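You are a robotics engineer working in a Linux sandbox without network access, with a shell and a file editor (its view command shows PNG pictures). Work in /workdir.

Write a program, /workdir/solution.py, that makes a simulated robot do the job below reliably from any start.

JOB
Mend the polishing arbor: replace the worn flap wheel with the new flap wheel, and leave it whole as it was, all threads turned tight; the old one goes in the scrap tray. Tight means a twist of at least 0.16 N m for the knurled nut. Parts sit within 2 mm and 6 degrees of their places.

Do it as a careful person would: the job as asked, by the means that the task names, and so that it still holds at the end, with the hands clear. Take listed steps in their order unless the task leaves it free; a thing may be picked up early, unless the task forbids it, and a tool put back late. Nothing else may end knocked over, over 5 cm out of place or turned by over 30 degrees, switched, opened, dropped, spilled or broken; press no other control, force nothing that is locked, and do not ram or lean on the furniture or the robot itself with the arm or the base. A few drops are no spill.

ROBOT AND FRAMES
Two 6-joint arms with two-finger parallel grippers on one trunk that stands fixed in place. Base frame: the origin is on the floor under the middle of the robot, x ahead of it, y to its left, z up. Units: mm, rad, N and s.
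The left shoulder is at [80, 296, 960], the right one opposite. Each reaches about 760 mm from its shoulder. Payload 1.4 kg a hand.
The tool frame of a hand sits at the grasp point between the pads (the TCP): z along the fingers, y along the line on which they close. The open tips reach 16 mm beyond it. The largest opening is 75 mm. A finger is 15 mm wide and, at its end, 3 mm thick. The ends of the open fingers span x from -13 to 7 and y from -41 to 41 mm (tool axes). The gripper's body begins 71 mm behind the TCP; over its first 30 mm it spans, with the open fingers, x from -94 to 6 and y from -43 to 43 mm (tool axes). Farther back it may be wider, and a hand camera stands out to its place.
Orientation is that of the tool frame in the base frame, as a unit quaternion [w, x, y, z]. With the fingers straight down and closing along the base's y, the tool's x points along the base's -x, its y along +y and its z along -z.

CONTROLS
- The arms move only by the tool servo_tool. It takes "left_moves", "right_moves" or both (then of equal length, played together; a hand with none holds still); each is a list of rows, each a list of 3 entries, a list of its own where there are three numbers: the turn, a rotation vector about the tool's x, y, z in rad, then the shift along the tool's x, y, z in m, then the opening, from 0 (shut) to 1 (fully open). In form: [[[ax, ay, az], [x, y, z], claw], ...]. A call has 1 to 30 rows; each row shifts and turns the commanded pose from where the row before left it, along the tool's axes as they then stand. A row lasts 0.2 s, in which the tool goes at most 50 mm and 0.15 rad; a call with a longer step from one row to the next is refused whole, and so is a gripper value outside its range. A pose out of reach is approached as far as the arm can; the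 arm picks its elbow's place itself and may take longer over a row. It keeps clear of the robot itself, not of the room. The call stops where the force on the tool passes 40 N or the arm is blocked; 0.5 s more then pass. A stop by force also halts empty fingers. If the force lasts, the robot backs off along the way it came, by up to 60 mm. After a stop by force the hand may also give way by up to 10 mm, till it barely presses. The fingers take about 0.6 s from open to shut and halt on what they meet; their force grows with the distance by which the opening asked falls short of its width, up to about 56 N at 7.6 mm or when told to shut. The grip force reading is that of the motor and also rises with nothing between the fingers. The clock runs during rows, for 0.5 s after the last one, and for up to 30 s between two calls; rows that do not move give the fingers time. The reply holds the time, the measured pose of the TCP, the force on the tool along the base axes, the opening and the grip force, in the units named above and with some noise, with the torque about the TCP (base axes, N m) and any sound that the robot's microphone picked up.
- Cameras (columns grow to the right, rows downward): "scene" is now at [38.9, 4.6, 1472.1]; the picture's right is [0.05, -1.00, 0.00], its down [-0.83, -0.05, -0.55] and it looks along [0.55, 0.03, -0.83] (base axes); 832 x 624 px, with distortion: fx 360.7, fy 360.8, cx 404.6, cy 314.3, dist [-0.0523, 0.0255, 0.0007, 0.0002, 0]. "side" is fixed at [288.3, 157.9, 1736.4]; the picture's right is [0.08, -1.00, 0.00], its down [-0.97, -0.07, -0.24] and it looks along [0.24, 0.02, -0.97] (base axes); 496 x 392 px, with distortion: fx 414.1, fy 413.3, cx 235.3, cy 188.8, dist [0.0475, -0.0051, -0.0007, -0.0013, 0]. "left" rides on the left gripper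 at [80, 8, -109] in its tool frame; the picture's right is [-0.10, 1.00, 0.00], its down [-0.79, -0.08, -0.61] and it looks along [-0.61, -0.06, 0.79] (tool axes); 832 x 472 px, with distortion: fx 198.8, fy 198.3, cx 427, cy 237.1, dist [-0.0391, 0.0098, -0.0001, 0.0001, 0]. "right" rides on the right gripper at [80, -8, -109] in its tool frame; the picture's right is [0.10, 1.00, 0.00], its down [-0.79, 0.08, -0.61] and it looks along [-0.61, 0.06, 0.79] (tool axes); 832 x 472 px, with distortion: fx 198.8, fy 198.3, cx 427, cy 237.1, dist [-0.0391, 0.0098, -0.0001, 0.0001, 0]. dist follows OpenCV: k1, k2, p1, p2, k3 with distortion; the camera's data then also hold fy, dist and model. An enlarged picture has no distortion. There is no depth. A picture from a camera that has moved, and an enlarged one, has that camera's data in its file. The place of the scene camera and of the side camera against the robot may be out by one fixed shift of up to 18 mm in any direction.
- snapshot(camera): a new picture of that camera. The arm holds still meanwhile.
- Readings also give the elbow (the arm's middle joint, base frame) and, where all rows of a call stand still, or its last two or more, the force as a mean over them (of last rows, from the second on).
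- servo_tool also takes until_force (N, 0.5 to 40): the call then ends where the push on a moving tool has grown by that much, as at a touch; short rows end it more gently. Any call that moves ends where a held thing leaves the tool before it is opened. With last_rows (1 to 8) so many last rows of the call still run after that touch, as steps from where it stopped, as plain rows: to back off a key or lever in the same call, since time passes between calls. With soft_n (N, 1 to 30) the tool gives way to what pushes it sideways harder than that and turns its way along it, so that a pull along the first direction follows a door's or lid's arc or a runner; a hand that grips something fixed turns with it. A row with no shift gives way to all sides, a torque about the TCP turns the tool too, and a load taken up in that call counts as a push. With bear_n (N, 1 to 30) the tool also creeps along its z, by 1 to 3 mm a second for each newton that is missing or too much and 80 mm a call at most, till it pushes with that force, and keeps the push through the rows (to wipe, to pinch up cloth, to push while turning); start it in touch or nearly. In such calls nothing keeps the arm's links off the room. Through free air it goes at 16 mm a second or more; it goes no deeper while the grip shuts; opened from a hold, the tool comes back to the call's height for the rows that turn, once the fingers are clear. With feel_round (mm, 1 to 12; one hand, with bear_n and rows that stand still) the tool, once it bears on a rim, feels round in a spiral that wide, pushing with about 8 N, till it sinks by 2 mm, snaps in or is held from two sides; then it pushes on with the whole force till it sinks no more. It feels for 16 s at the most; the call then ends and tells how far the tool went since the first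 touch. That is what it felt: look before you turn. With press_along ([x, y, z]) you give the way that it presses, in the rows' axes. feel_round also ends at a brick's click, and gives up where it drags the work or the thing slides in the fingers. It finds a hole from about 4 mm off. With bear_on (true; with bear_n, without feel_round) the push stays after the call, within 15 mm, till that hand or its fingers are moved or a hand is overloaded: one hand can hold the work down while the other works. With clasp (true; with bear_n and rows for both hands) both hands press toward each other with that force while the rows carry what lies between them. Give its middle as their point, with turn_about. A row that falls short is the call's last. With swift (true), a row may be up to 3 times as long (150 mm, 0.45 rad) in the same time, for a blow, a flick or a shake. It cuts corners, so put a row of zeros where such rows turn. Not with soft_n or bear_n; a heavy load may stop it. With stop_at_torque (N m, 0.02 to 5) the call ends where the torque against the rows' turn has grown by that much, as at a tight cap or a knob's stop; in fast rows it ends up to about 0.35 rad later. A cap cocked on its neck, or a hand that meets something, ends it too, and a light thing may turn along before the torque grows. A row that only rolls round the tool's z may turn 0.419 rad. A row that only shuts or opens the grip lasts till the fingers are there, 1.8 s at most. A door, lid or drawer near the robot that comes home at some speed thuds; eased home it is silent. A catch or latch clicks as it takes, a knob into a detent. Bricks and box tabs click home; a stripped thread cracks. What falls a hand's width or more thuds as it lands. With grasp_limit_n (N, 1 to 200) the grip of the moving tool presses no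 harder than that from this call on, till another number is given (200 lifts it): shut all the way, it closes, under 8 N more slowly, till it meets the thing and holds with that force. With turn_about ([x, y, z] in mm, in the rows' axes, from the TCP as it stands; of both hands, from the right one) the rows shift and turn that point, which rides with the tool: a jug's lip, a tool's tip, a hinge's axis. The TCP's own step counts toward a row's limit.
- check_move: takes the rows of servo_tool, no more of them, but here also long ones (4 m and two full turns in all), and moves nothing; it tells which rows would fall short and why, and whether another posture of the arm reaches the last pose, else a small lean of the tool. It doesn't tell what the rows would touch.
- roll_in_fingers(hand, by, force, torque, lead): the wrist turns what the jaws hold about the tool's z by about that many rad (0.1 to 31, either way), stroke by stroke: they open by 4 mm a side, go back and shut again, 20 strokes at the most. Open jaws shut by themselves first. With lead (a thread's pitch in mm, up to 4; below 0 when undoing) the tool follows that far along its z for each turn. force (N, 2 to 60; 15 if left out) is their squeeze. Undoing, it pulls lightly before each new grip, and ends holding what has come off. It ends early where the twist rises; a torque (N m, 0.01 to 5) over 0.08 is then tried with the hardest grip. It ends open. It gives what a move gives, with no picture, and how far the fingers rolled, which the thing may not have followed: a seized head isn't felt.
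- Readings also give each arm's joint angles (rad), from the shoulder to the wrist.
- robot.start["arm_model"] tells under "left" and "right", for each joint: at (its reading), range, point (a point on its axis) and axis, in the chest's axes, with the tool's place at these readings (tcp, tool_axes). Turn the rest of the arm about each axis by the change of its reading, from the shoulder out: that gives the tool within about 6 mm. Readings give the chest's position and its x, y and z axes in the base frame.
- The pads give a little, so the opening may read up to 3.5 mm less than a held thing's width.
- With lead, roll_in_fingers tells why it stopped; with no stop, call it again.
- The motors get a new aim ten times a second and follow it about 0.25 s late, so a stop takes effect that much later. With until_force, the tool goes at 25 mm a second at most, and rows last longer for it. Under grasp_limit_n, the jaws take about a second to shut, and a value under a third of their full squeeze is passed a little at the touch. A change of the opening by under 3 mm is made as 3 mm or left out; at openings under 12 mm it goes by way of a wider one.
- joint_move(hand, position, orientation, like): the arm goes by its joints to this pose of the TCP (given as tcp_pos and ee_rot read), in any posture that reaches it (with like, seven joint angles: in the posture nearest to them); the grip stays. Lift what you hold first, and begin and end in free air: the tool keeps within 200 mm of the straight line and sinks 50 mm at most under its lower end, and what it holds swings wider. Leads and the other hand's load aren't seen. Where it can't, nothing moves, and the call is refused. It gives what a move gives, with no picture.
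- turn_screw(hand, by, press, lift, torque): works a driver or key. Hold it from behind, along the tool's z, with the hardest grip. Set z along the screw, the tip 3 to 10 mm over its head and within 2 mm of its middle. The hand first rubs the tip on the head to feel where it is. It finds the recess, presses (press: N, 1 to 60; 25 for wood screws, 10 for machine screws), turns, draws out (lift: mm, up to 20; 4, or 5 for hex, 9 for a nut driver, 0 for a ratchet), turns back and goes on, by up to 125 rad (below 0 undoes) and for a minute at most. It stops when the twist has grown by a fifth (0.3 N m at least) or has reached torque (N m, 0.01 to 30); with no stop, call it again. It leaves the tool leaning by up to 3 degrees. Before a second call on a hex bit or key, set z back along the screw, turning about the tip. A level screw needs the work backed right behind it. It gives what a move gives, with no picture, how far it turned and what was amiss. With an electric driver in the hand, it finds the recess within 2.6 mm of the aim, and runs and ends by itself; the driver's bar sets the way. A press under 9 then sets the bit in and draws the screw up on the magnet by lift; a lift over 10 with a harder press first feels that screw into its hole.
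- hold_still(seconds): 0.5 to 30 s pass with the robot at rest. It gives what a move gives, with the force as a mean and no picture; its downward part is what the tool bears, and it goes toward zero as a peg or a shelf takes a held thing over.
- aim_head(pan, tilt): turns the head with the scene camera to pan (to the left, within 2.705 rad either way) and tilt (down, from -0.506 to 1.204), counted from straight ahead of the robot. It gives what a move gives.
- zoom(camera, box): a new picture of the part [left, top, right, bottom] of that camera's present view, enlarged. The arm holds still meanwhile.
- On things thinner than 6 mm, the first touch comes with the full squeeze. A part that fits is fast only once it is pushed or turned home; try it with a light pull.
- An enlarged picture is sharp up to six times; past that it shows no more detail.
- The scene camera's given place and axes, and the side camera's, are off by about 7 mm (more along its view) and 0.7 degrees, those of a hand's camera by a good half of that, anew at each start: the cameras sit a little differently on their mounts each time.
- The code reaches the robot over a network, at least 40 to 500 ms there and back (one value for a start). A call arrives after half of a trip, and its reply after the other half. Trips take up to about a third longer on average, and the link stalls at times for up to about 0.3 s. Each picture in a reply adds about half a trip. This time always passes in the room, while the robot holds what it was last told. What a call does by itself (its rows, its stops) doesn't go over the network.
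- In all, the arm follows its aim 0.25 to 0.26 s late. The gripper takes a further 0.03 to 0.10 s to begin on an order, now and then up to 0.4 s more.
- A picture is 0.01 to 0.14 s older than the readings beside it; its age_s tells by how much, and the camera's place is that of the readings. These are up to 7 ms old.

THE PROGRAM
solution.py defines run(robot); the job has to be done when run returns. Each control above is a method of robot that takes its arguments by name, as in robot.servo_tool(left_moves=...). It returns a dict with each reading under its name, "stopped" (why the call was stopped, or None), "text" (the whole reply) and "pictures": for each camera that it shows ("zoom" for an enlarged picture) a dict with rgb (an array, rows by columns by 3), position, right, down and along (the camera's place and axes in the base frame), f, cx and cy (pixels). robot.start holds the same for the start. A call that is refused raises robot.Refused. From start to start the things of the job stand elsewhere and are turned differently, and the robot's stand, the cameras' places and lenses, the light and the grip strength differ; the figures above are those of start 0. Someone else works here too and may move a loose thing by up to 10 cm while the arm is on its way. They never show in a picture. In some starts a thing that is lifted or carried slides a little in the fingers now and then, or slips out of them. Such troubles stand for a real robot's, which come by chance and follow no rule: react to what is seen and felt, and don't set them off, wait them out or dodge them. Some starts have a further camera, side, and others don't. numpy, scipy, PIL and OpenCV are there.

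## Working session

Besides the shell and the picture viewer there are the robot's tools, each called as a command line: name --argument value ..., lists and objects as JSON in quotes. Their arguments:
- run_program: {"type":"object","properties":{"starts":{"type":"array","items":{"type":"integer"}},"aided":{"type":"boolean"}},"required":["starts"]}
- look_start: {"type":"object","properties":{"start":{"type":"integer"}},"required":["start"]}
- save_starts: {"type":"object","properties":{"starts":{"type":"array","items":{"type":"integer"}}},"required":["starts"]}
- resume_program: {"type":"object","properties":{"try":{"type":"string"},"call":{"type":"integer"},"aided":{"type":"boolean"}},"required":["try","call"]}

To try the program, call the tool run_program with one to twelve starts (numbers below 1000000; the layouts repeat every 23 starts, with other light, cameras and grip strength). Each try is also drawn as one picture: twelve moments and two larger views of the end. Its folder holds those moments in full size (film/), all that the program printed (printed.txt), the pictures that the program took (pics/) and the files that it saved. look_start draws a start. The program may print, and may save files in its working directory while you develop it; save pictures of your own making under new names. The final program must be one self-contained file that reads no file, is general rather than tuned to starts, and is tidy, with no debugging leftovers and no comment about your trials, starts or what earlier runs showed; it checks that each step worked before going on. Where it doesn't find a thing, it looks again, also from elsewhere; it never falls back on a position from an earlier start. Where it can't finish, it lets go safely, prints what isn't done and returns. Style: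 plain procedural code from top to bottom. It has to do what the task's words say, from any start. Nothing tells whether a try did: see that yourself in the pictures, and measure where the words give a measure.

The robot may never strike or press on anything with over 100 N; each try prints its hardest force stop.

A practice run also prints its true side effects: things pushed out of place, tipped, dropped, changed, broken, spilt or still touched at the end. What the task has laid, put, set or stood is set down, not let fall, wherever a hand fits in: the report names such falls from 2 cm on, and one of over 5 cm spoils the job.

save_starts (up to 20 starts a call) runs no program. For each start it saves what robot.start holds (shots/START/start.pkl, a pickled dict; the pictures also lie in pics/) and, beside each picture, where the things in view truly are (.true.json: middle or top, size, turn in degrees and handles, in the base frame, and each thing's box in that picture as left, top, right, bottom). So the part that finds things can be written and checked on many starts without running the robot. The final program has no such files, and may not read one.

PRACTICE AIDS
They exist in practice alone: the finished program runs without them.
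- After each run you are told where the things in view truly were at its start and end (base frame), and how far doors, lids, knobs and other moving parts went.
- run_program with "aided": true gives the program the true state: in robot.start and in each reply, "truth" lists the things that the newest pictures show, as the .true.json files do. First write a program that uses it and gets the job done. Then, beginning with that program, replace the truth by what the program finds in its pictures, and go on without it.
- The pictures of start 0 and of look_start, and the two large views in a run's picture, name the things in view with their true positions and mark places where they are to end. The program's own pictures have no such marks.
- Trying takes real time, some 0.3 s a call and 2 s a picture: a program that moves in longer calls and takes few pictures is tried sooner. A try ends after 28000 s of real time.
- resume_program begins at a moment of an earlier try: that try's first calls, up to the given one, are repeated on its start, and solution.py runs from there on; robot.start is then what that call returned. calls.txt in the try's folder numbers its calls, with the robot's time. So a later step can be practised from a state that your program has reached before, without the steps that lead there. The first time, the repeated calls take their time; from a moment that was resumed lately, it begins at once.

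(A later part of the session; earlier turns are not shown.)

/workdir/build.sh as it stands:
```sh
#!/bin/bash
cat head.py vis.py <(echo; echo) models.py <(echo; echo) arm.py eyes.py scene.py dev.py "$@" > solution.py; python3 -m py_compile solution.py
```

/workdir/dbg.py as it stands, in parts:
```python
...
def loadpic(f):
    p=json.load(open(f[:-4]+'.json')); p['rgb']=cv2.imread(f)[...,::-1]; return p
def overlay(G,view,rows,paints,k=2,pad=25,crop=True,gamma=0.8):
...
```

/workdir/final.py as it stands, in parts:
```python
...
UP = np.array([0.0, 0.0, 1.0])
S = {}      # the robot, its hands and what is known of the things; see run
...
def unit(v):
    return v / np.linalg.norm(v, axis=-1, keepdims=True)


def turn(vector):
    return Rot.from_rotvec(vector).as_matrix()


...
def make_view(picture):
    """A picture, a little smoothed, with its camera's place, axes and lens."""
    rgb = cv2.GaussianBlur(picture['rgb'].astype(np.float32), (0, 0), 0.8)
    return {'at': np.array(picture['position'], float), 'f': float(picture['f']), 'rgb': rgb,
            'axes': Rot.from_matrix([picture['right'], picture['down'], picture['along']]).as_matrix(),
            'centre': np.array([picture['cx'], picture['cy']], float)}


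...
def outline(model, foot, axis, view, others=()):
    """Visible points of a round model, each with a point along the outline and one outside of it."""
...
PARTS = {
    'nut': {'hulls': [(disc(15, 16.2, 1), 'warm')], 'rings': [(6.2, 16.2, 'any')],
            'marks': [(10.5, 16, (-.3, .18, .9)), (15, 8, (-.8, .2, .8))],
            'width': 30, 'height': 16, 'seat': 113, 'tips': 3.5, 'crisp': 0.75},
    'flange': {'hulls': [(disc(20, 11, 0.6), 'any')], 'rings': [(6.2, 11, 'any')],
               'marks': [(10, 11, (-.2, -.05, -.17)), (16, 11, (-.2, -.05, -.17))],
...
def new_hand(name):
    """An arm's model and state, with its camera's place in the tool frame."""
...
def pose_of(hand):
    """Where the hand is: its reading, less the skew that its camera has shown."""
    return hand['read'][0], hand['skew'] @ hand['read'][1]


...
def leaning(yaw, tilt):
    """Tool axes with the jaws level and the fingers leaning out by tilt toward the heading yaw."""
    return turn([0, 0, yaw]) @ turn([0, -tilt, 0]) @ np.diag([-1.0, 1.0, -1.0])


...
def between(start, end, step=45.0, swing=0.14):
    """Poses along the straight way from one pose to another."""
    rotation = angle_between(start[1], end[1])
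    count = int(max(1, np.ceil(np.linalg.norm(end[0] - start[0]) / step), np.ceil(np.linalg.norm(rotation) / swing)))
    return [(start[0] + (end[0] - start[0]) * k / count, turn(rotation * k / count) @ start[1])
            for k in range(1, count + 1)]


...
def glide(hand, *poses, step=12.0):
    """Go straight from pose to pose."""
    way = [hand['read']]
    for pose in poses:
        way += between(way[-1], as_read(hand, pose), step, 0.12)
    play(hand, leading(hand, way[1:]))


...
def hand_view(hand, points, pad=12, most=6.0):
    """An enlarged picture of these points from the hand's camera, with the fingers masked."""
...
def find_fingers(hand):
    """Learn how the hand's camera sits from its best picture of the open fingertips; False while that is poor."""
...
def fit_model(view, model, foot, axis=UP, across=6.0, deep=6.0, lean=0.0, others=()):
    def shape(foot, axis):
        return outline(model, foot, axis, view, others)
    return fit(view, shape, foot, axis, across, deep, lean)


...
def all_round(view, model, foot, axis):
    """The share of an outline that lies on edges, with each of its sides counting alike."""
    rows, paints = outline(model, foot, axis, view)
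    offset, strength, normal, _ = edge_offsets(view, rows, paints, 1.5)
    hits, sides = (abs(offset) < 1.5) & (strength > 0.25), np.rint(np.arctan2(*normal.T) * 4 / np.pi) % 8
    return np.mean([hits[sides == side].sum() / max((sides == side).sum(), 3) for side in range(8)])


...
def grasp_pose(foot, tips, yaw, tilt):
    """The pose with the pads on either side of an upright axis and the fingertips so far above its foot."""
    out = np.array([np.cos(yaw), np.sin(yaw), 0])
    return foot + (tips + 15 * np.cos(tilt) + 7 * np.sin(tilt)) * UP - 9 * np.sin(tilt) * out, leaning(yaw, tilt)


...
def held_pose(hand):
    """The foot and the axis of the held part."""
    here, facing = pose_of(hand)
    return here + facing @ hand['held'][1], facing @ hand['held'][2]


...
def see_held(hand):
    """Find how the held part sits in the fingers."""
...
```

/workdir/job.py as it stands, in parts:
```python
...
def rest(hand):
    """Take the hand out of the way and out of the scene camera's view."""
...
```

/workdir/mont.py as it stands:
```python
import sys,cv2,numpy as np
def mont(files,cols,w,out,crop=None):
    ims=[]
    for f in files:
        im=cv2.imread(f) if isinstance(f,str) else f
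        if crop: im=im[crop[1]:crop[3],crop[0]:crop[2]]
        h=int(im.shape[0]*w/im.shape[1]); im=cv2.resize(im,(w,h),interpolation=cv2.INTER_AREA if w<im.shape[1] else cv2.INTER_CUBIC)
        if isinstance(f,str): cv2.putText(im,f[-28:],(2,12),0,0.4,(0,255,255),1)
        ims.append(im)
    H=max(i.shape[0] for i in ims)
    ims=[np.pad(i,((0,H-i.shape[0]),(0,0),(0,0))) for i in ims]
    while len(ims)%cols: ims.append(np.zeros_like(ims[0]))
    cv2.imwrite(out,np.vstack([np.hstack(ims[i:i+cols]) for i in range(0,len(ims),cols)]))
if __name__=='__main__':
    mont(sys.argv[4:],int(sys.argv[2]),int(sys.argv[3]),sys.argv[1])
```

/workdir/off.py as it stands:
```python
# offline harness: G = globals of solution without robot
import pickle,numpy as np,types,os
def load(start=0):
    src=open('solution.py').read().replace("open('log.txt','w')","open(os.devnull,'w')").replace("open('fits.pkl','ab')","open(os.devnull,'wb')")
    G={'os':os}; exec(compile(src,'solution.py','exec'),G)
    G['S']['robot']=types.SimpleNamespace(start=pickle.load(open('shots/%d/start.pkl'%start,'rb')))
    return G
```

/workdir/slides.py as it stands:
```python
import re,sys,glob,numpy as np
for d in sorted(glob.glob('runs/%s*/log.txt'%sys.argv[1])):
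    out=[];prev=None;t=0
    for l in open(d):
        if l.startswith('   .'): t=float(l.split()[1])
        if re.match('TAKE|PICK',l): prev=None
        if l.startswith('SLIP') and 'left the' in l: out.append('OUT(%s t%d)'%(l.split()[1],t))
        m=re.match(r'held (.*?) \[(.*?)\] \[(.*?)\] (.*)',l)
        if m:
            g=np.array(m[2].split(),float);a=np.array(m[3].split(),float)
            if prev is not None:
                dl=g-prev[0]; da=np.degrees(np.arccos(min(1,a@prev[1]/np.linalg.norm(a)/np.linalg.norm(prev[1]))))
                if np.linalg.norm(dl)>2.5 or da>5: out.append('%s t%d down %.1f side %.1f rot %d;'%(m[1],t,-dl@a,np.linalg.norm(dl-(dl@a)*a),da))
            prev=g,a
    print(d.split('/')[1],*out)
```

```bash
cd /workdir && ls -la runs/040_start255 runs/040_start255/pics | head -30; for r in 031 032 038 022; do python3 slides.py $r; done | cut -c1-260
```

```text
runs/040_start255:
total 1100
drwxr-xr-x   3 agent agent    4096 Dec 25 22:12 .
drwxr-xr-x 169 agent agent    4096 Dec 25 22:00 ..
-rw-r--r--   1 agent agent    4574 Jan  1  1970 calls.txt
drwxr-xr-x   2 agent agent    4096 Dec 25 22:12 film
-rw-r--r--   1 agent agent 1095467 Jan  1  1970 film.png
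-rw-r--r--   1 agent agent    1818 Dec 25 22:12 printed.txt
-rw-r--r--   1 agent agent     704 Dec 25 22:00 solution.py
031_start200 worn wheel t410 down 1.0 side 2.8 rot 0;
031_start201
031_start202 worn wheel t363 down 1.0 side 2.4 rot 1;
031_start203 flange t564 down 3.1 side 5.4 rot 1;
031_start204 worn wheel t396 down 2.0 side 3.9 rot 1; flange t514 down 2.6 side 4.7 rot 1;
031_start205 worn wheel t411 down 4.8 side 0.6 rot 1; worn wheel t453 down 1.3 side 2.9 rot 0; flange t632 down 2.9 side 4.9 rot 0;
031_start206
031_start207
031_start208 nut t272 down 3.0 side 1.5 rot 12; nut t276 down -2.6 side 1.3 rot 12; worn wheel t384 down 1.2 side 2.9 rot 1;
031_start209 worn wheel t361 down 1.6 side 2.3 rot 1; worn wheel t397 down 5.7 side 2.7 rot 0; new wheel t437 down 2.0 side 3.0 rot 3; new wheel t453 down -1.3 side 2.2 rot 2;
031_start210
031_start211 worn wheel t439 down 1.7 side 4.2 rot 1; new wheel t476 down 1.7 side 2.8 rot 2; new wheel t488 down -1.6 side 2.7 rot 1; new wheel t502 down 1.6 side 2.6 rot 1; new wheel t522 down -1.4 side 2.3 rot 1; new wheel t547 down 1.6 side 2.6 rot 1; new 
032_start208 nut t255 down -2.9 side 1.3 rot 7; worn wheel t370 down 1.2 side 3.0 rot 0;
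032_start211 flange t585 down 2.9 side 5.1 rot 1;
032_start212 OUT(worn t406)
032_start213 worn wheel t498 down 3.9 side 8.3 rot 1;
032_start214 OUT(nut t278)
032_start215 OUT(flange t356) worn wheel t475 down 1.3 side 2.4 rot 1; OUT(new t518) flange t659 down 2.7 side 5.9 rot 1; OUT(nut t719)
032_start216 worn wheel t487 down 1.6 side 4.1 rot 1; flange t705 down 2.5 side 4.2 rot 1;
032_start217 worn wheel t415 down 2.8 side 5.5 rot 2;
032_start218 worn wheel t376 down 2.8 side 0.6 rot 0; flange t536 down 2.3 side 4.4 rot 1;
032_start219
032_start220
032_start221 worn wheel t414 down 2.4 side 5.1 rot 2;
038_start226 worn wheel t422 down 1.8 side 3.6 rot 2;
038_start234
038_start235
038_start236 new wheel t490 down 0.8 side 0.9 rot 5; OUT(nut t642)
038_start237 worn wheel t413 down 1.3 side 2.3 rot 1;
038_start238 worn wheel t467 down 1.0 side 2.7 rot 2;
038_start239 worn wheel t388 down 1.4 side 3.1 rot 2; flange t599 down 2.9 side 5.1 rot 1;
038_start240
038_start241 nut t290 down 7.9 side 0.5 rot 0; OUT(nut t293) worn wheel t419 down 3.1 side 2.1 rot 1;
038_start242
038_start243
038_start244
022_start14 worn wheel t421 down 5.3 side 8.4 rot 4; flange t538 down 2.9 side 5.0 rot 1;
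022_start15 worn wheel t429 down 1.3 side 2.6 rot 1; flange t596 down 3.1 side 5.1 rot 1;
022_start16 flange t538 down 3.0 side 5.3 rot 1;
022_start17 worn wheel t336 down 7.3 side 2.7 rot 8; worn wheel t340 down 5.4 side 0.9 rot 6; worn wheel t370 down 1.3 side 2.9 rot 1;
022_start18
022_start19 worn wheel t348 down 4.2 side 6.1 rot 6; worn wheel t352 down -3.7 side 6.7 rot 6; flange t536 down 2.4 side 4.6 rot 1; OUT(nut t592)
022_start20 OUT(flange t303) worn wheel t403 down 1.4 side 3.1 rot 0; flange t526 down 3.6 side 5.9 rot 1;
022_start21 flange t515 down 3.2 side 5.6 rot 1;
022_start22 worn wheel t438 down 1.1 side 2.4 rot 0; flange t584 down 3.0 side 4.8 rot 1;
022_start26 new wheel t407 down 2.8 side 1.0 rot 0; new wheel t424 down 1.7 side 3.2 rot 2; new wheel t426 down 4.6 side 3.8 rot 4;
022_start33
022_start34 worn wheel t387 down 1.6 side 2.5 rot 5;ls: cannot access 'runs/040_start255/pics': No such file or directory
```

```bash
cd /workdir && cat runs/040_start255/solution.py; cat runs/040_start255/printed.txt
```

```text
import numpy as np
from scipy.spatial.transform import Rotation as Rot
def show(r):
    print(r['t'],r['left_tcp_pos'],r['left_ee_rot'],r['left_ft_force'],r['left_joint angles'],r['left_elbow'],r['stopped'],{k:v for k,v in r.items() if not k.startswith(('left','right','chest','head')) and k not in('t','text','pictures','stopped','truth','arm_model')})
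def run(robot):
    r=robot.start; show(r)
    w,x,y,z=r['left_ee_rot']; R=Rot.from_quat([x,y,z,w]).as_matrix(); print(R.round(2))
    d=(R.T@[0,0,-0.01]).tolist()
    print(robot.check_move(left_moves=[[[0,0,0],d,0]]*6)['text'][:600])
    for k in range(5):
        r=robot.servo_tool(left_moves=[[[0,0,0],d,0]]); show(r)
    print(r['text'][:900])
487.5 [327.8, -25.1, 814.2] [0.343, 0.552, 0.714, -0.261] [-2.5, 2.4, 0.2] [0.754, 0.4, 0.0, 2.321, -0.391, 1.148, -0.379] [150.1, 215.9, 1203.2] None {}
[[-0.16  0.97  0.2 ]
 [ 0.61  0.25 -0.75]
 [-0.78  0.01 -0.63]]
every row is in reach
488.9 [329.3, -27.0, 804.6] [0.342, 0.553, 0.713, -0.262] [-2.4, 1.8, 1.5] [0.754, 0.44, 0.0, 2.316, -0.424, 1.147, -0.38] [156.0, 209.0, 1199.0] None {}
490.0 [333.2, -32.3, 801.8] [0.356, 0.554, 0.703, -0.267] [-3.1, 2.7, 4.0] [0.754, 0.469, 0.0, 2.316, -0.485, 1.136, -0.384] [160.9, 204.9, 1195.8] None {}
491.1 [337.1, -38.7, 801.7] [0.371, 0.555, 0.693, -0.271] [-1.8, 3.3, 5.9] [0.756, 0.492, 0.0, 2.316, -0.548, 1.129, -0.384] [165.0, 200.8, 1193.0] None {}
492.2 [342.0, -45.5, 801.5] [0.389, 0.555, 0.681, -0.278] [-3.1, 3.4, 8.1] [0.756, 0.522, 0.0, 2.313, -0.614, 1.119, -0.384] [170.1, 196.0, 1189.1] None {}
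493.3 [346.7, -52.3, 801.0] [0.404, 0.555, 0.67, -0.283] [-2.7, 3.1, 10.7] [0.756, 0.553, 0.0, 2.304, -0.675, 1.108, -0.384] [175.2, 191.1, 1185.0] None {}
t: 493.3
left_tcp_pos: [346.7, -52.3, 801.0]
left_ee_rot: [0.404, 0.555, 0.67, -0.283]
left_ft_force: [-2.7, 3.1, 10.7]
left_moment: [0.15, 0.12, 0.05]
left_width: 54.2
left_gripper_force: 56.0
left_joint angles: [0.756, 0.553, 0.0, 2.304, -0.675, 1.108, -0.384]
left_elbow: [175.2, 191.1, 1185.0]
right_tcp_pos: [229.5, -469.4, 1038.2]
right_ee_rot: [0.136, 0.376, 0.915, -0.055]
right_ft_force: [0.3, 0.6, -0.9]
right_moment: [0.02, -0.01, -0.02]
right_width: 75.0
right_gripper_force: 0.0
right_joint angles: [-0.785, -0.199, 0.0, 1.763, 1.283, 1.567, -0.005]
right_elbow: [37.1, -277.0, 1218.9]
left joints allow a turn about the tool's z of: [1.571, -2.443]
chest position: [-0.0, 0.1, 960.2]
chest axes: [[1.0, 0.0, 0.0001], [0.0, 1.0, 0.0], [-0.0001, 0.0, 1.0]]
head pan, tilt: [0.099, 0.998]
```

```bash
cd /workdir && ./build.sh job.py && cat > t35.py <<'EOF'
import off,dbg,numpy as np,types,cv2,time
G=off.load(255); S=G['S']; globals().update({k:v for k,v in G.items() if not k.startswith('__')})
hand=new_hand('left'); S['rise']=0
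D='runs/039_start255/pics/%03d_zoom.png'
def at_pic(n,width):
    pic=dbg.loadpic(D%n); v=make_view(pic)
    facing=v['axes'].T@hand['lens'][1]
    hand['read']=(v['at']-facing@hand['lens'][0],facing); hand['width']=width
    S['robot'].zoom=lambda **k:{'pictures':{'zoom':pic}}
G['note']=lambda *a: print(*a) if a[0] in('fingers','held') else None
G['keep']=lambda *a:None
at_pic(14,75); find_fingers(hand)
ims=[]
for n in (233,239,242,244,259,273,329,336):
    at_pic(n,54.2)
    tilt=0.44
    R=leaning(0,tilt); p,_=grasp_pose(np.zeros(3),7,0,tilt)
    hand['held']='worn wheel',R.T@(-p),R.T@UP
    print(n,hand['read'][0],'tilt',np.arccos(-hand['read'][1][2,2]).round(2),end=' '); t=time.time(); see_held(hand); 
    view=hand_view(hand,[hand['read'][0]])
    ims.append(dbg.overlay(G,view,*outline(PARTS['worn wheel'],*held_pose(hand),view),k=1,crop=False,gamma=0.6))
print(R.T@(-p),R.T@UP)
cv2.imwrite('v/a.png',np.vstack([np.hstack([cv2.resize(i,(624,354)) for i in ims[k:k+2]]) for k in range(0,8,2)]))
EOF
python3 t35.py; cp final.py solution.py
```

```text
fingers left [ 5.45 -0.98 -2.18] 0.7083333333333334
233 [522.4  170.45 851.31] tilt 0.48 held worn wheel [ 2.01  1.29 15.68] [-0.45 -0.02 -0.89] 0.3167701863354037
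239 [522.62 172.83 821.25] tilt 0.47 held worn wheel [ 4.28 -0.47 22.9 ] [-0.42  0.   -0.91] 0.543859649122807
242 [522.82 173.59 909.55] tilt 0.46 held worn wheel [12.   -0.94 34.09] [-0.72  0.03 -0.69] 0.36923076923076925
244 [323.28 -25.75 823.88] tilt 0.83 held worn wheel [13.82  1.93 20.73] [-0.77 -0.01 -0.63] 0.5698324022346368
259 [327.67 -25.51 813.62] tilt 0.89 held worn wheel [13.89  2.41 17.49] [-0.77 -0.01 -0.64] 0.5142857142857142
273 [325.33 -25.88 811.8 ] tilt 0.9 held worn wheel [ 8.28 -0.21 24.95] [-0.77 -0.01 -0.64] 0.5722222222222222
329 [264.25 262.55 941.69] tilt 0.59 held worn wheel [13.49 -0.07 33.67] [-0.78 -0.01 -0.63] 0.35714285714285715
336 [251.98 267.49 833.06] tilt 0.6 held worn wheel [15.04  0.22 34.37] [-0.73 -0.   -0.68] 0.2857142857142857
[ 6.56  0.   22.94] [-0.43  0.   -0.9 ]
```

View /workdir/v/a.png

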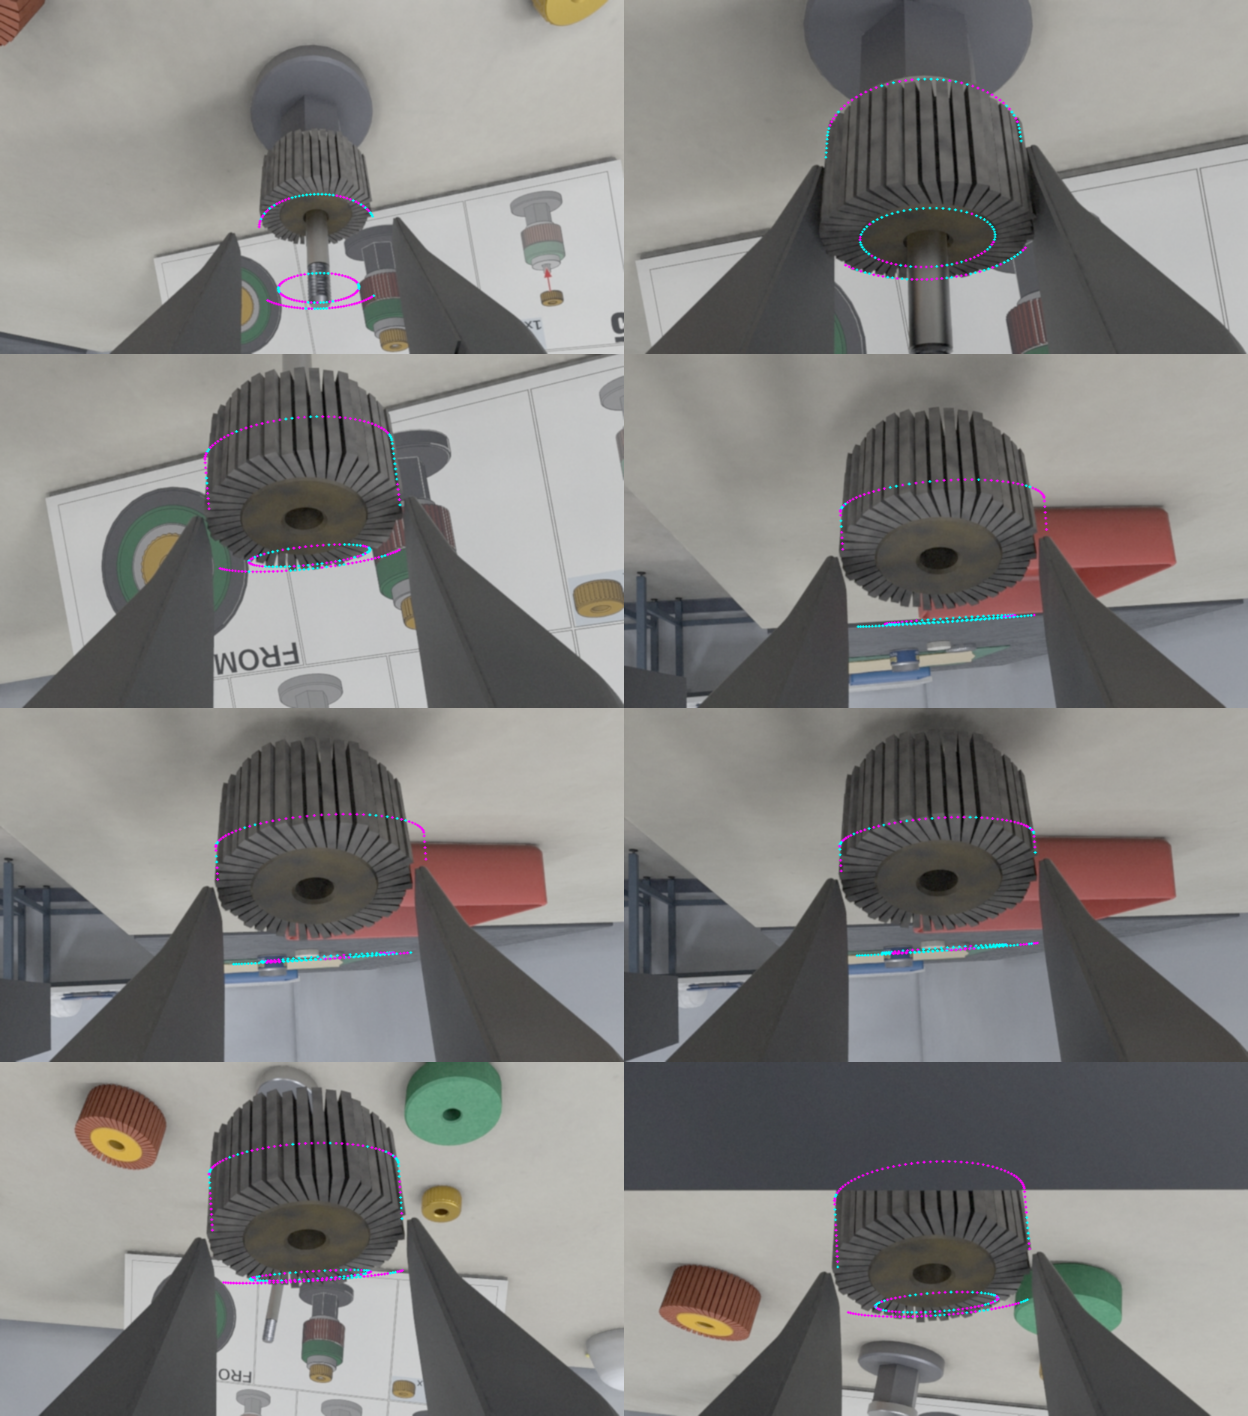

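```bash
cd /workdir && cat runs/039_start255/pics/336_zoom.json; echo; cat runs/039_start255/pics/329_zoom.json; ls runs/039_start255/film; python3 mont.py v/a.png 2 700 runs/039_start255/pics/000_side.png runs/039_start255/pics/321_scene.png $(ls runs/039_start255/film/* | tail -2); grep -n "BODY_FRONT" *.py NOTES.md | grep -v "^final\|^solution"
```

```text
{"position": [129.1, 302.3, 879.0], "right": [0.2188, 0.9658, -0.1395], "down": [0.3458, 0.057, 0.9366], "along": [0.9124, -0.2532, -0.3215], "f": 681.9, "cx": 421.4, "cy": 362.1, "age_s": 0.041}
{"position": [141.2, 295.1, 988.8], "right": [0.1999, 0.9696, -0.141], "down": [0.3535, 0.0629, 0.9333], "along": [0.9138, -0.2364, -0.3302], "f": 681.4, "cx": 419.6, "cy": 316.3, "age_s": 0.052}00_0s.png
01_23s.png
02_61s.png
03_89s.png
04_119s.png
05_157s.png
06_228s.png
07_287s.png
08_337s.png
09_420s.png
10_547s.png
11_625s.png
job.py:14:BODY_FRONT = 264.0  # the least x at which the robot's body leaves room for a wrist
job.py:101:            if (wrist[0] > BODY_FRONT + gap and camera[2] > foot[2] + gap / 2 and room(hand, pose, things) > gap
```

View /workdir/v/a.png

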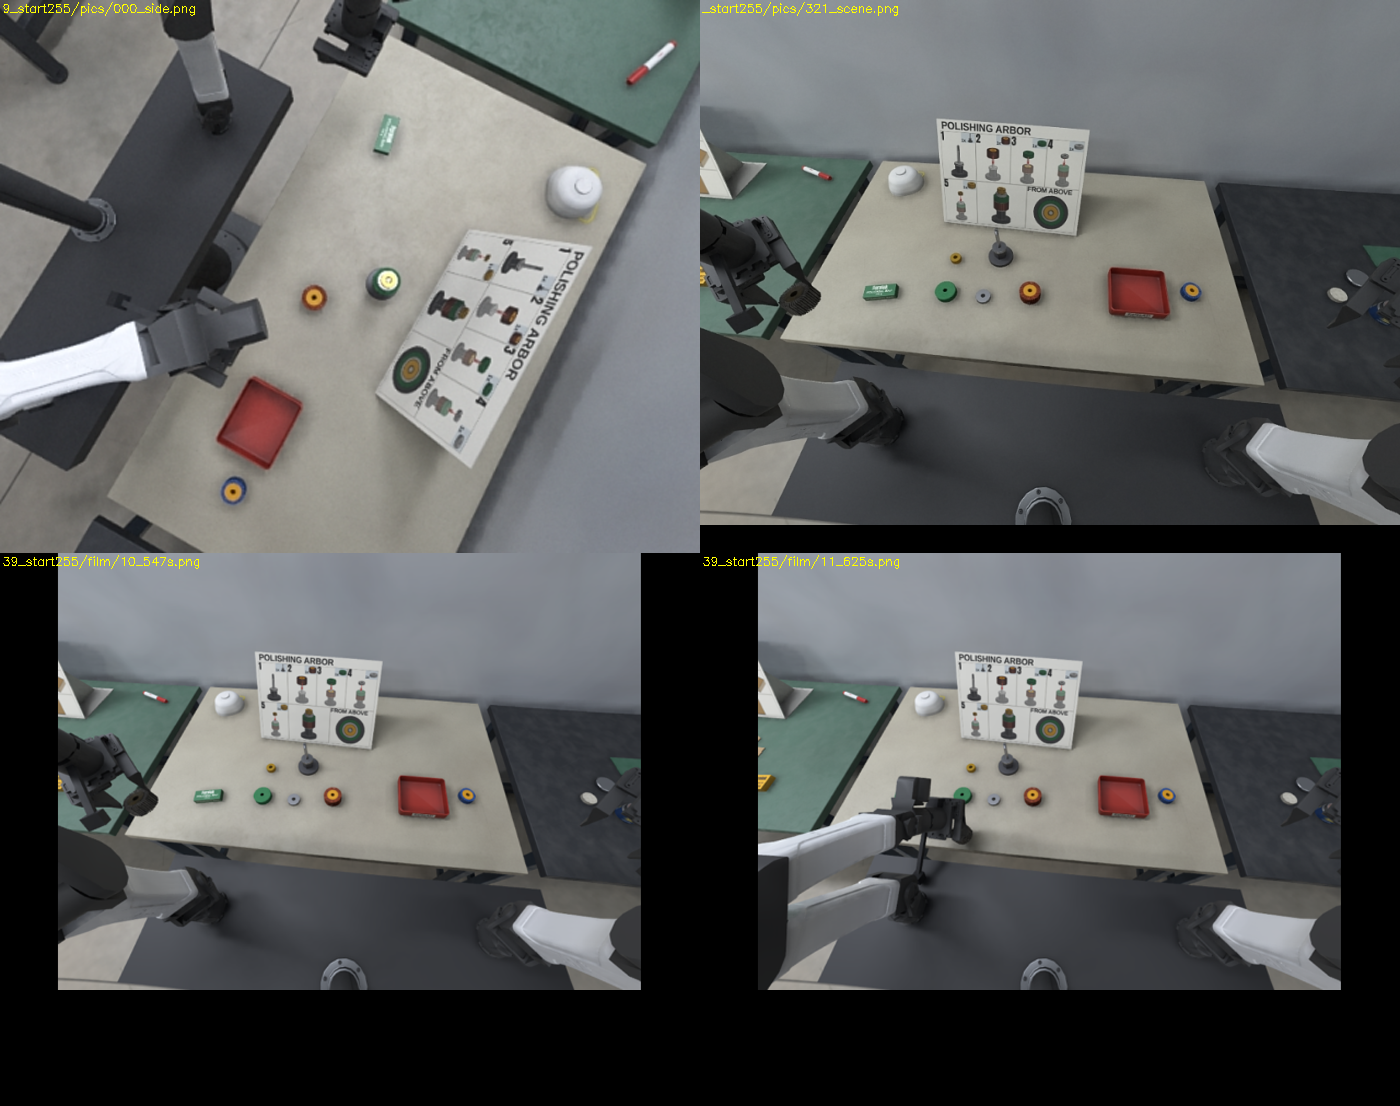

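```bash
cd /workdir && cat build.sh && cat > exp11.py <<'EOF'
def run(robot):
    S.clear(); S.update(robot=robot,on=[],lying={},tipped={})
    S['hands'] = new_hand('left'), new_hand('right')
    hand=S['hands'][0]
    class R:
        Refused=robot.Refused; start=robot.start
        def servo_tool(self,**k):
            r=robot.servo_tool(**k); self.last=r; return r
        def joint_move(self,**k): return robot.joint_move(**k)
    S['robot']=R()
    for h in S['hands']: rest(h)
    for x,tilt in ((400,0.9),(327,0.7),(327,0.9),(300,0.9),(270,0.9)):
        goal=np.array([x,-25,850.]),leaning(-1.3,tilt)
        way=between(pose_of(hand),goal,28,0.12)
        rad=[np.linalg.norm((p+r@[85,0,-118]-hand['points'][0])[:2]) for p,r in way]
        try:
            glide(hand,goal,step=28)
            r=S['robot'].last
            print(x,tilt,'min radial',round(min(rad)),'read',hand['read'][0],'stopped',r['stopped'],'|',[l for l in r['text'].split('\n') if not l.startswith(('left_','right_','chest','head','t:','left j','right j'))])
            rest(hand); print('  rest',hand['read'][0])
        except Exception as e:
            print('ERR',repr(e),hand['read'][0]); break
EOF
./build.sh job.py exp11.py
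```

```text
#!/bin/bash
cat head.py vis.py <(echo; echo) models.py <(echo; echo) arm.py eyes.py scene.py dev.py "$@" > solution.py; python3 -m py_compile solution.py
```

run_program --starts '[0]'

```text
start 0: the program ran to its end; ended at 64 s after 24 calls; force stops 0; side effects: none; picture: runs/042_start0/film.png
truly, at the start (base frame, mm): polishing arbor middle [451.0, 165.0, 804.0], turned -92.0 degrees; new flap wheel middle [591.0, 58.0, 755.0], turned 146.0 degrees; fleece wheel middle [451.0, 165.0, 832.0], turned -92.0 degrees; arbor flange middle [451.0, 165.0, 847.0], turned -92.0 degrees; knurled nut middle [451.0, 165.0, 861.0], turned -92.0 degrees; worn flap wheel middle [451.0, 165.0, 807.0], turned -92.0 degrees; scrap tray top [535.0, -110.0, 744.0], turned -90.0 degrees; scrap tray middle [535.0, -110.0, 757.0], turned -90.0 degrees; small flap wheel middle [555.0, -260.0, 750.0], turned -103.0 degrees
truly, at the end (base frame, mm): polishing arbor middle [451.0, 165.0, 804.0], turned -92.0 degrees; new flap wheel middle [591.0, 58.0, 755.0], turned 146.0 degrees; fleece wheel middle [451.0, 165.0, 832.0], turned -92.0 degrees; arbor flange middle [451.0, 165.0, 847.0], turned -92.0 degrees; knurled nut middle [451.0, 165.0, 861.0], turned -92.0 degrees; worn flap wheel middle [451.0, 165.0, 807.0], turned -92.0 degrees; scrap tray top [535.0, -110.0, 744.0], turned -90.0 degrees
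400 0.9 min radial 91 read [401.9 -23.3 850.8] stopped None | []
  rest [ 231.3  470.  1037.8]
327 0.7 min radial 76 read [327.  -25.  847.4] stopped None | []
  rest [ 230.   470.7 1038.4]
327 0.9 min radial 72 read [328.9 -22.  847.2] stopped None | []
  rest [ 230.8  470.2 1038.9]
300 0.9 min radial 64 read [302.5 -20.9 847.6] stopped None | []
  rest [ 230.1  469.7 1037.6]
270 0.9 min radial 54 read [246.6 261.5 960.1] stopped None | ["left hand out of reach, approached as far as the arm can: row 9 (row 9: the arm would meet the robot's body; short by 28.0 mm and 0.105 rad)"]
  rest [ 149.5  311.8 1039.3]
```

```bash
cd /workdir && cp final.py solution.py; grep -l "approached" runs/0[23]*/log.txt | tr '\n' ' '; grep -h "approached" runs/03[1-8]*/log.txt | sed 's/lag.*{//' | cut -c1-230 | head -30
```

```text
runs/024_start19/log.txt runs/026_start19/log.txt runs/033_start304/log.txt runs/033_start306/log.txt runs/034_start303/log.txt runs/034_start310/log.txt    . 1318.7 r [ 219.9 -331.4  990.2] 'right hand out of reach, approached as far as the arm can': 'row 7 (row 7: joint 4 at its end (1 is at the shoulder); short by 9.0 mm and 0.035 rad)'}
   . 1326.0 r [ 428.  -197.2 1078.8] 'right hand out of reach, approached as far as the arm can': 'row 9 (row 9: joint 4 at its end (1 is at the shoulder); short by 12.0 mm and 0.052 rad)'}
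   . 1581.7 r [ 219.6 -330.2  989.2] 'right hand out of reach, approached as far as the arm can': 'row 7 (row 7: joint 4 at its end (1 is at the shoulder); short by 9.0 mm and 0.035 rad)'}
   . 1590.3 r [ 430.4 -195.8 1077.3] 'right hand out of reach, approached as far as the arm can': 'row 9 (row 9: joint 4 at its end (1 is at the shoulder); short by 12.0 mm and 0.052 rad)'}
   . 1769.5 r [ 219.  -329.3  988.4] 'right hand out of reach, approached as far as the arm can': 'row 7 (row 7: joint 4 at its end (1 is at the shoulder); short by 9.0 mm and 0.035 rad)'}
   . 1777.0 r [ 431.5 -195.4 1075.2] 'right hand out of reach, approached as far as the arm can': 'row 9 (row 9: joint 4 at its end (1 is at the shoulder); short by 12.0 mm and 0.052 rad)'}
   . 1490.1 r [ 431.6 -472.2  755.2] 'right hand out of reach, approached as far as the arm can': 'row 1 (row 1: joint 6 at its end (1 is at the shoulder); short by 12.0 mm and 0.035 rad)'}
   . 588.2 r [ 278.6 -439.   922.2] 'right hand out of reach, approached as far as the arm can': 'row 19 (row 19: joint 4 at its end (1 is at the shoulder); short by 9.0 mm and 0.035 rad)'}
   . 589.5 r [ 277.  -437.3  923. ] 'right hand out of reach, approached as far as the arm can': 'row 1 (row 1: joint 4 at its end (1 is at the shoulder); short by 29.0 mm and 0.017 rad)'}
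   . 590.4 r [ 276.  -436.4  925.7] 'right hand out of reach, approached as far as the arm can': 'row 1 (row 1: joint 4 at its end (1 is at the shoulder); short by 41.0 mm and 0.017 rad)'}
   . 679.4 r [ 276.4 -121.8  893. ] 'right hand out of reach, approached as far as the arm can': 'row 4 (row 4: joint 4 at its end (1 is at the shoulder); short by 19.0 mm and 0.0 rad)'}
```

```bash
cd /workdir && ./build.sh job.py && cp solution.py devsol.py && cp final.py solution.py && sed -i "s/open('solution.py')/open('devsol.py')/" off.py && nproc && cat > t36.py <<'EOF'
import os; os.environ['OMP_NUM_THREADS']='1'; os.environ['OPENBLAS_NUM_THREADS']='1'
import off,dbg,numpy as np,cv2,time,pickle,glob,re,sys
from multiprocessing import Pool
G=off.load(255); globals().update({k:v for k,v in G.items() if not k.startswith('__')})
G['note']=lambda *a:None; G['keep']=lambda *a:None
LENS=new_hand('left')['lens']; LENSR=new_hand('right')['lens']
def fits(d):
    f=open(d+'/fits.pkl','rb')
    while True:
        try: yield pickle.load(f)
        except EOFError: return
def decode(v):
    v=dict(v); v['rgb']=cv2.imdecode(v['rgb'],1).astype(np.float32)
    if 'covered' in v: v['covered']=cv2.imdecode(v['covered'],0)
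    return v
def search(view,part,foot,axis,lens):
    facing=view['axes'].T@lens[1]; here=view['at']-facing@lens[0]; out=[]
    for slid,pitch in product((0,12,24),(0,0.13,-0.13,0.26,-0.26,0.4,-0.4)):
        rot=turn(facing[:,1]*pitch)
        found=fit_model(view,part,here+rot@(foot-here)-slid*UP,rot@axis,9,7,0.08)
        f,a,s=fit_model(view,part,*found[:2],0,4,0.08)
        try: r=all_round(view,part,f,a)
        except Exception: r=0
        out.append(np.r_[facing.T@(f-here),facing.T@a,s,r])
    return np.array(out),np.r_[facing.T@(foot-here),facing.T@axis]
def one(d):
    cv2.setNumThreads(1)
    res=[];last=None;hands={};h='l';n=0
    for l in open(d+'/log.txt'):
        if l.startswith('   .'): h=l.split()[2]
        m=re.match(r'   fit#(\d+)',l)
        if m: hands[int(m[1])]=h
    for k,(v,model,args,found) in enumerate(fits(d)):
        if args[2:4]==(9,7):
            key=v['rgb'].tobytes()[-3000:]
            if key==last: continue
            last=key
            name=[n for n in PARTS if PARTS[n]['hulls']==model['hulls']][0]
            res.append((d,k,name,*search(decode(v),PARTS[name],args[0],args[1],LENS if hands[k]=='l' else LENSR)))
    return res
if __name__=='__main__':
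    ds=sorted(glob.glob('runs/038_*')+glob.glob('runs/032_*')+glob.glob('runs/034_*'))
    with Pool(os.cpu_count()) as p: R=sum(p.map(one,ds,1),[])
    pickle.dump(R,open('held.pkl','wb')); print(len(R))
EOF
time python3 t36.py
```

```text
2
Still running in the background as job /tmp/bash_jobs.1000/6c786365ba34 (pid 15680).
```

```bash
cd /workdir && cat /tmp/bash_jobs.1000/6c786365ba34/std*; cat > t37.py <<'EOF'
import pickle,numpy as np
np.set_printoptions(precision=2,suppress=True,linewidth=200)
R=pickle.load(open('held.pkl','rb'))
CR={'nut':.75,'flange':.72,'fleece wheel':.72,'worn wheel':.52,'new wheel':.74}; H={'nut':16,'flange':11,'fleece wheel':20,'worn wheel':30,'new wheel':30}
def old(name,F):
    for k in range(7):
        if F[k,6]>CR[name]: break
    return F[:k+1,6].argmax()
def mid(name,f): return f[:3]+H[name]/2*f[3:6]
for name in CR:
    rs=[r for r in R if r[2]==name]
    o=np.array([r[3][old(name,r[3])] for r in rs])
    print(name,len(rs),'share pct',np.percentile(o[:,6],[1,5,25,50]),'round',np.percentile(o[:,7],[1,5,25,50]),'y',np.percentile(abs(o[:,1]),[50,95,99,100]),'ay',np.percentile(abs(o[:,4]),[50,95,99,100]))
    for lab,sc in (('share',lambda F:F[:,6]),('round',lambda F:F[:,7]),('sum',lambda F:F[:,6]+F[:,7]),('prod',lambda F:F[:,6]*F[:,7])):
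        bad=[]
        for r in rs:
            F=r[3]; a=F[old(name,F)]; k=sc(F).argmax(); b=F[k]
            d=np.linalg.norm(mid(name,a)-mid(name,b)); da=np.degrees(np.arccos(min(1,a[3:6]@b[3:6])))
            if d>3.5 or da>6: bad.append('%s#%d k%d d%.0f a%.0f (%.2f %.2f>%.2f %.2f)'%(r[0][5:].replace('_start','s'),r[1],k,d,da,*a[6:],*b[6:]))
        print('  ',lab,len(bad),bad[:12] if lab=='prod' else '')
EOF
python3 t37.py
```

```text
real	14m9.880s
user	27m33.207s
sys	0m2.707s
2
1184
nut 302 share pct [0.66 0.83 0.94 0.96] round [0.44 0.59 0.66 0.69] y [1.27 4.07 4.54 4.61] ay [0.   0.01 0.05 0.57]
   share 2 
   round 5 
   sum 2 
   prod 2 ['034s301#887 k2 d8 a8 (0.83 0.66>0.99 0.71)', '034s301#933 k1 d6 a1 (0.83 0.58>0.85 0.60)']
flange 278 share pct [0.8  0.85 0.92 0.95] round [0.59 0.62 0.67 0.69] y [1.18 4.08 4.53 4.54] ay [0.   0.01 0.03 0.07]
   share 4 
   round 7 
   sum 6 
   prod 6 ['032s211#207 k11 d7 a2 (0.89 0.62>0.92 0.69)', '032s216#219 k2 d5 a1 (0.84 0.63>0.95 0.72)', '032s218#174 k2 d4 a1 (0.89 0.62>0.89 0.64)', '034s308#464 k2 d5 a1 (0.87 0.65>0.89 0.69)', '038s237#199 k1 d5 a1 (0.91 0.67>0.96 0.67)', '038s239#237 k2 d6 a1 (0.88 0.60>0.90 0.65)']
fleece wheel 265 share pct [0.75 0.79 0.9  0.93] round [0.6  0.63 0.67 0.69] y [1.36 4.53 4.64 5.26] ay [0.   0.01 0.02 0.04]
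   share 0 
   round 0 
   sum 0 
   prod 0 []
worn wheel 167 share pct [0.45 0.5  0.53 0.56] round [0.37 0.41 0.44 0.47] y [1.73 4.88 5.23 5.36] ay [0.01 0.03 0.04 0.05]
   share 6 
   round 37 
   sum 14 
   prod 14 ['032s211#123 k10 d12 a17 (0.48 0.41>0.46 0.43)', '032s217#111 k7 d4 a4 (0.54 0.46>0.55 0.47)', '032s217#121 k7 d10 a2 (0.47 0.40>0.46 0.42)', '034s300#135 k8 d11 a6 (0.53 0.43>0.49 0.50)', '034s300#153 k12 d22 a27 (0.52 0.44>0.48 0.52)', '034s306#137 k12 d13 a16 (0.53 0.46>0.53 0.55)', '034s307#182 k10 d14 a14 (0.60 0.47>0.54 0.55)', '034s311#137 k10 d10 a12 (0.54 0.46>0.55 0.49)', '034s311#139 k2 d5 a4 (0.52 0.45>0.53 0.48)', '038s234#121 k9 d8 a7 (0.55 0.44>0.52 0.47)', '038s238#119 k10 d9 a21 (0.49 0.42>0.46 0.47)', '038s239#157 k12 d9 a16 (0.60 0.43>0.64 0.56)']
new wheel 172 share pct [0.76 0.8  0.88 0.9 ] round [0.58 0.64 0.69 0.71] y [1.2  4.32 4.48 4.48] ay [0.   0.01 0.02 0.06]
   share 0 
   round 1 
   sum 0 
   prod 0 []
```

```bash
cd /workdir && cat > t38.py <<'EOF'
from t36 import *
import t36
hand=new_hand('left'); S['rise']=0
D='runs/039_start255/pics/%03d_zoom.png'
def at_pic(n,width):
    pic=dbg.loadpic(D%n); v=make_view(pic)
    facing=v['axes'].T@hand['lens'][1]
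    hand['read']=(v['at']-facing@hand['lens'][0],facing); hand['width']=width
    S['robot'].zoom=lambda **k:{'pictures':{'zoom':pic}}
at_pic(14,75); find_fingers(hand)
P=PARTS['worn wheel']
for n in (239,242,244,259,273,329):
    at_pic(n,54.2)
    hand['held']='worn wheel',np.array([4.28,-0.47,22.9]),unit(np.array([-0.42,0,-0.91]))
    view=hand_view(hand,[hand['read'][0]])
    for part in (P,dict(P,rings=P['rings']+[(5.1,29.6,'dark')])):
        F,_=search(view,part,*held_pose(hand),hand['lens'])
        print(n,len(part['rings']))
        seen=[]
        for k in (-F[:,6]).argsort():
            if all(np.linalg.norm(F[k,:3]-F[j,:3])>4 for j in seen) and len(seen)<3: seen.append(k); print('   k',k,F[k])
EOF
python3 t38.py
```

```text
239 1
   k 0 [ 9.72 -1.45 20.72 -0.42  0.   -0.91  0.54  0.44]
   k 2 [ 6.83 -2.92 24.46 -0.38  0.01 -0.92  0.47  0.41]
   k 10 [ 9.32 -2.78 29.75 -0.57  0.02 -0.82  0.42  0.37]
239 2
   k 0 [ 9.72 -1.45 20.72 -0.42  0.   -0.91  0.54  0.44]
   k 2 [ 6.83 -2.92 24.46 -0.38  0.01 -0.92  0.47  0.41]
   k 10 [ 9.32 -2.78 29.75 -0.57  0.02 -0.82  0.42  0.37]
242 1
   k 7 [18.23 -1.71 41.23 -0.4   0.   -0.92  0.64  0.6 ]
   k 13 [13.98 -1.45 37.74 -0.22 -0.   -0.98  0.39  0.38]
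   k 12 [18.8  -1.99 31.28 -0.74  0.01 -0.67  0.39  0.35]
242 2
   k 7 [18.23 -1.71 41.23 -0.4   0.   -0.92  0.64  0.6 ]
   k 13 [13.98 -1.45 37.74 -0.22 -0.   -0.98  0.39  0.38]
   k 12 [18.8  -1.99 31.28 -0.74  0.01 -0.67  0.39  0.35]
244 1
   k 8 [18.3  -1.72 41.15 -0.4   0.   -0.92  0.63  0.57]
   k 12 [14.77 -1.44 24.74 -0.77 -0.01 -0.64  0.59  0.34]
   k 5 [19.25  0.98 18.58 -0.77 -0.01 -0.63  0.58  0.22]
244 2
   k 8 [18.3  -1.72 41.15 -0.4   0.   -0.92  0.63  0.57]
   k 12 [14.77 -1.44 24.74 -0.77 -0.01 -0.64  0.59  0.34]
   k 5 [19.25  0.98 18.58 -0.77 -0.01 -0.63  0.58  0.22]
259 1
   k 5 [12.85 -1.48 22.97 -0.78 -0.01 -0.63  0.64  0.33]
   k 14 [18.32 -1.77 41.66 -0.38  0.01 -0.92  0.57  0.53]
   k 11 [16.98 -1.1  33.68 -0.25  0.01 -0.97  0.44  0.44]
259 2
   k 5 [12.85 -1.48 22.97 -0.78 -0.01 -0.63  0.64  0.33]
   k 14 [18.32 -1.77 41.66 -0.38  0.01 -0.92  0.57  0.53]
   k 11 [16.98 -1.1  33.68 -0.25  0.01 -0.97  0.44  0.44]
273 1
   k 14 [18.47 -1.77 41.49 -0.39  0.01 -0.92  0.6   0.54]
   k 5 [11.23 -1.38 20.56 -0.75 -0.05 -0.66  0.51  0.3 ]
   k 11 [17.14 -1.16 34.07 -0.25  0.01 -0.97  0.43  0.45]
273 2
   k 14 [18.47 -1.77 41.49 -0.39  0.01 -0.92  0.6   0.54]
   k 5 [11.23 -1.38 20.56 -0.75 -0.05 -0.66  0.51  0.3 ]
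   k 11 [17.14 -1.16 34.07 -0.25  0.01 -0.97  0.43  0.45]
329 1
   k 7 [19.54 -1.69 40.68 -0.44  0.   -0.9   0.67  0.61]
   k 18 [16.35 -1.07 44.09 -0.28 -0.02 -0.96  0.42  0.4 ]
   k 20 [12.71  0.4  44.99 -0.05 -0.05 -1.    0.38  0.35]
329 2
   k 7 [19.54 -1.69 40.68 -0.44  0.   -0.9   0.67  0.61]
   k 18 [16.35 -1.07 44.09 -0.28 -0.02 -0.96  0.42  0.4 ]
   k 20 [12.71  0.4  44.99 -0.05 -0.05 -1.    0.38  0.35]
```

```bash
cd /workdir && cat > t39.py <<'EOF'
exec(open('t37.py').read().split('for name in CR')[0])
from itertools import product
GU=list(product((0,12,24),(0,0.13,-0.13,0.26,-0.26,0.4,-0.4)))
order=sorted(range(21),key=lambda k:GU[k][0]/10+abs(GU[k][1])/0.13)
def new(name,F,th,pen):
    sc=[]
    for k in order:
        s=(F[k,6]+F[k,7])/2; sc.append(s-pen*(GU[k][0]/10+abs(GU[k][1])/0.13))
        if s>th*CR[name]: break
    return order[int(np.argmax(sc))],len(sc)
for th,pen in ((0.85,0.01),(0.9,0.01),(0.9,0.02),(0.95,0.02),(1.0,0.02)):
    bad=[];n=0
    for r in R:
        name,F=r[2:4]; a=F[old(name,F)]; k,c=new(name,F,th,pen); b=F[k]; n+=c
        d=np.linalg.norm(mid(name,a)-mid(name,b)); da=np.degrees(np.arccos(min(1,a[3:6]@b[3:6])))
        if d>3.5 or da>6: bad.append('%s %s#%d k%d d%.0f a%.0f (%.2f %.2f>%.2f %.2f)'%(name[:4],r[0][5:].replace('_start','s'),r[1],k,d,da,*a[6:],*b[6:]))
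    print(th,pen,round(n/len(R),2),bad)
EOF
python3 t39.py
```

```text
0.85 0.01 1.26 ['worn 032s213#133 k0 d5 a8 (0.41 0.35>0.40 0.36)', 'worn 032s217#121 k7 d10 a2 (0.47 0.40>0.46 0.42)', 'worn 034s300#153 k0 d3 a7 (0.52 0.44>0.50 0.47)', 'worn 034s308#233 k0 d4 a4 (0.52 0.48>0.52 0.42)', 'worn 038s235#121 k0 d5 a2 (0.52 0.44>0.51 0.43)', 'worn 038s238#119 k0 d6 a3 (0.49 0.42>0.49 0.43)']
0.9 0.01 1.49 ['worn 032s213#133 k0 d5 a8 (0.41 0.35>0.40 0.36)', 'worn 032s217#121 k7 d10 a2 (0.47 0.40>0.46 0.42)', 'worn 034s300#153 k0 d3 a7 (0.52 0.44>0.50 0.47)', 'worn 034s308#233 k0 d4 a4 (0.52 0.48>0.52 0.42)', 'worn 038s235#121 k0 d5 a2 (0.52 0.44>0.51 0.43)', 'worn 038s238#119 k0 d6 a3 (0.49 0.42>0.49 0.43)']
0.9 0.02 1.49 ['worn 032s213#133 k0 d5 a8 (0.41 0.35>0.40 0.36)', 'worn 034s300#153 k0 d3 a7 (0.52 0.44>0.50 0.47)', 'worn 034s308#233 k0 d4 a4 (0.52 0.48>0.52 0.42)', 'flee 034s310#1045 k0 d15 a15 (0.53 0.47>0.53 0.41)', 'worn 038s235#121 k0 d5 a2 (0.52 0.44>0.51 0.43)', 'worn 038s238#119 k0 d6 a3 (0.49 0.42>0.49 0.43)']
0.95 0.02 2.1 ['worn 032s213#133 k0 d5 a8 (0.41 0.35>0.40 0.36)', 'worn 034s300#153 k0 d3 a7 (0.52 0.44>0.50 0.47)', 'flee 034s310#1045 k0 d15 a15 (0.53 0.47>0.53 0.41)', 'worn 038s235#121 k0 d5 a2 (0.52 0.44>0.51 0.43)', 'worn 038s238#119 k0 d6 a3 (0.49 0.42>0.49 0.43)', 'worn 038s241#122 k8 d6 a4 (0.51 0.44>0.60 0.50)']
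1.0 0.02 3.31 ['worn 032s213#133 k0 d5 a8 (0.41 0.35>0.40 0.36)', 'worn 034s300#153 k0 d3 a7 (0.52 0.44>0.50 0.47)', 'nut 034s301#887 k2 d8 a8 (0.83 0.66>0.99 0.71)', 'flee 034s310#1045 k0 d15 a15 (0.53 0.47>0.53 0.41)', 'worn 038s235#121 k0 d5 a2 (0.52 0.44>0.51 0.43)', 'worn 038s238#119 k0 d6 a3 (0.49 0.42>0.49 0.43)', 'worn 038s241#122 k8 d6 a4 (0.51 0.44>0.60 0.50)']
```

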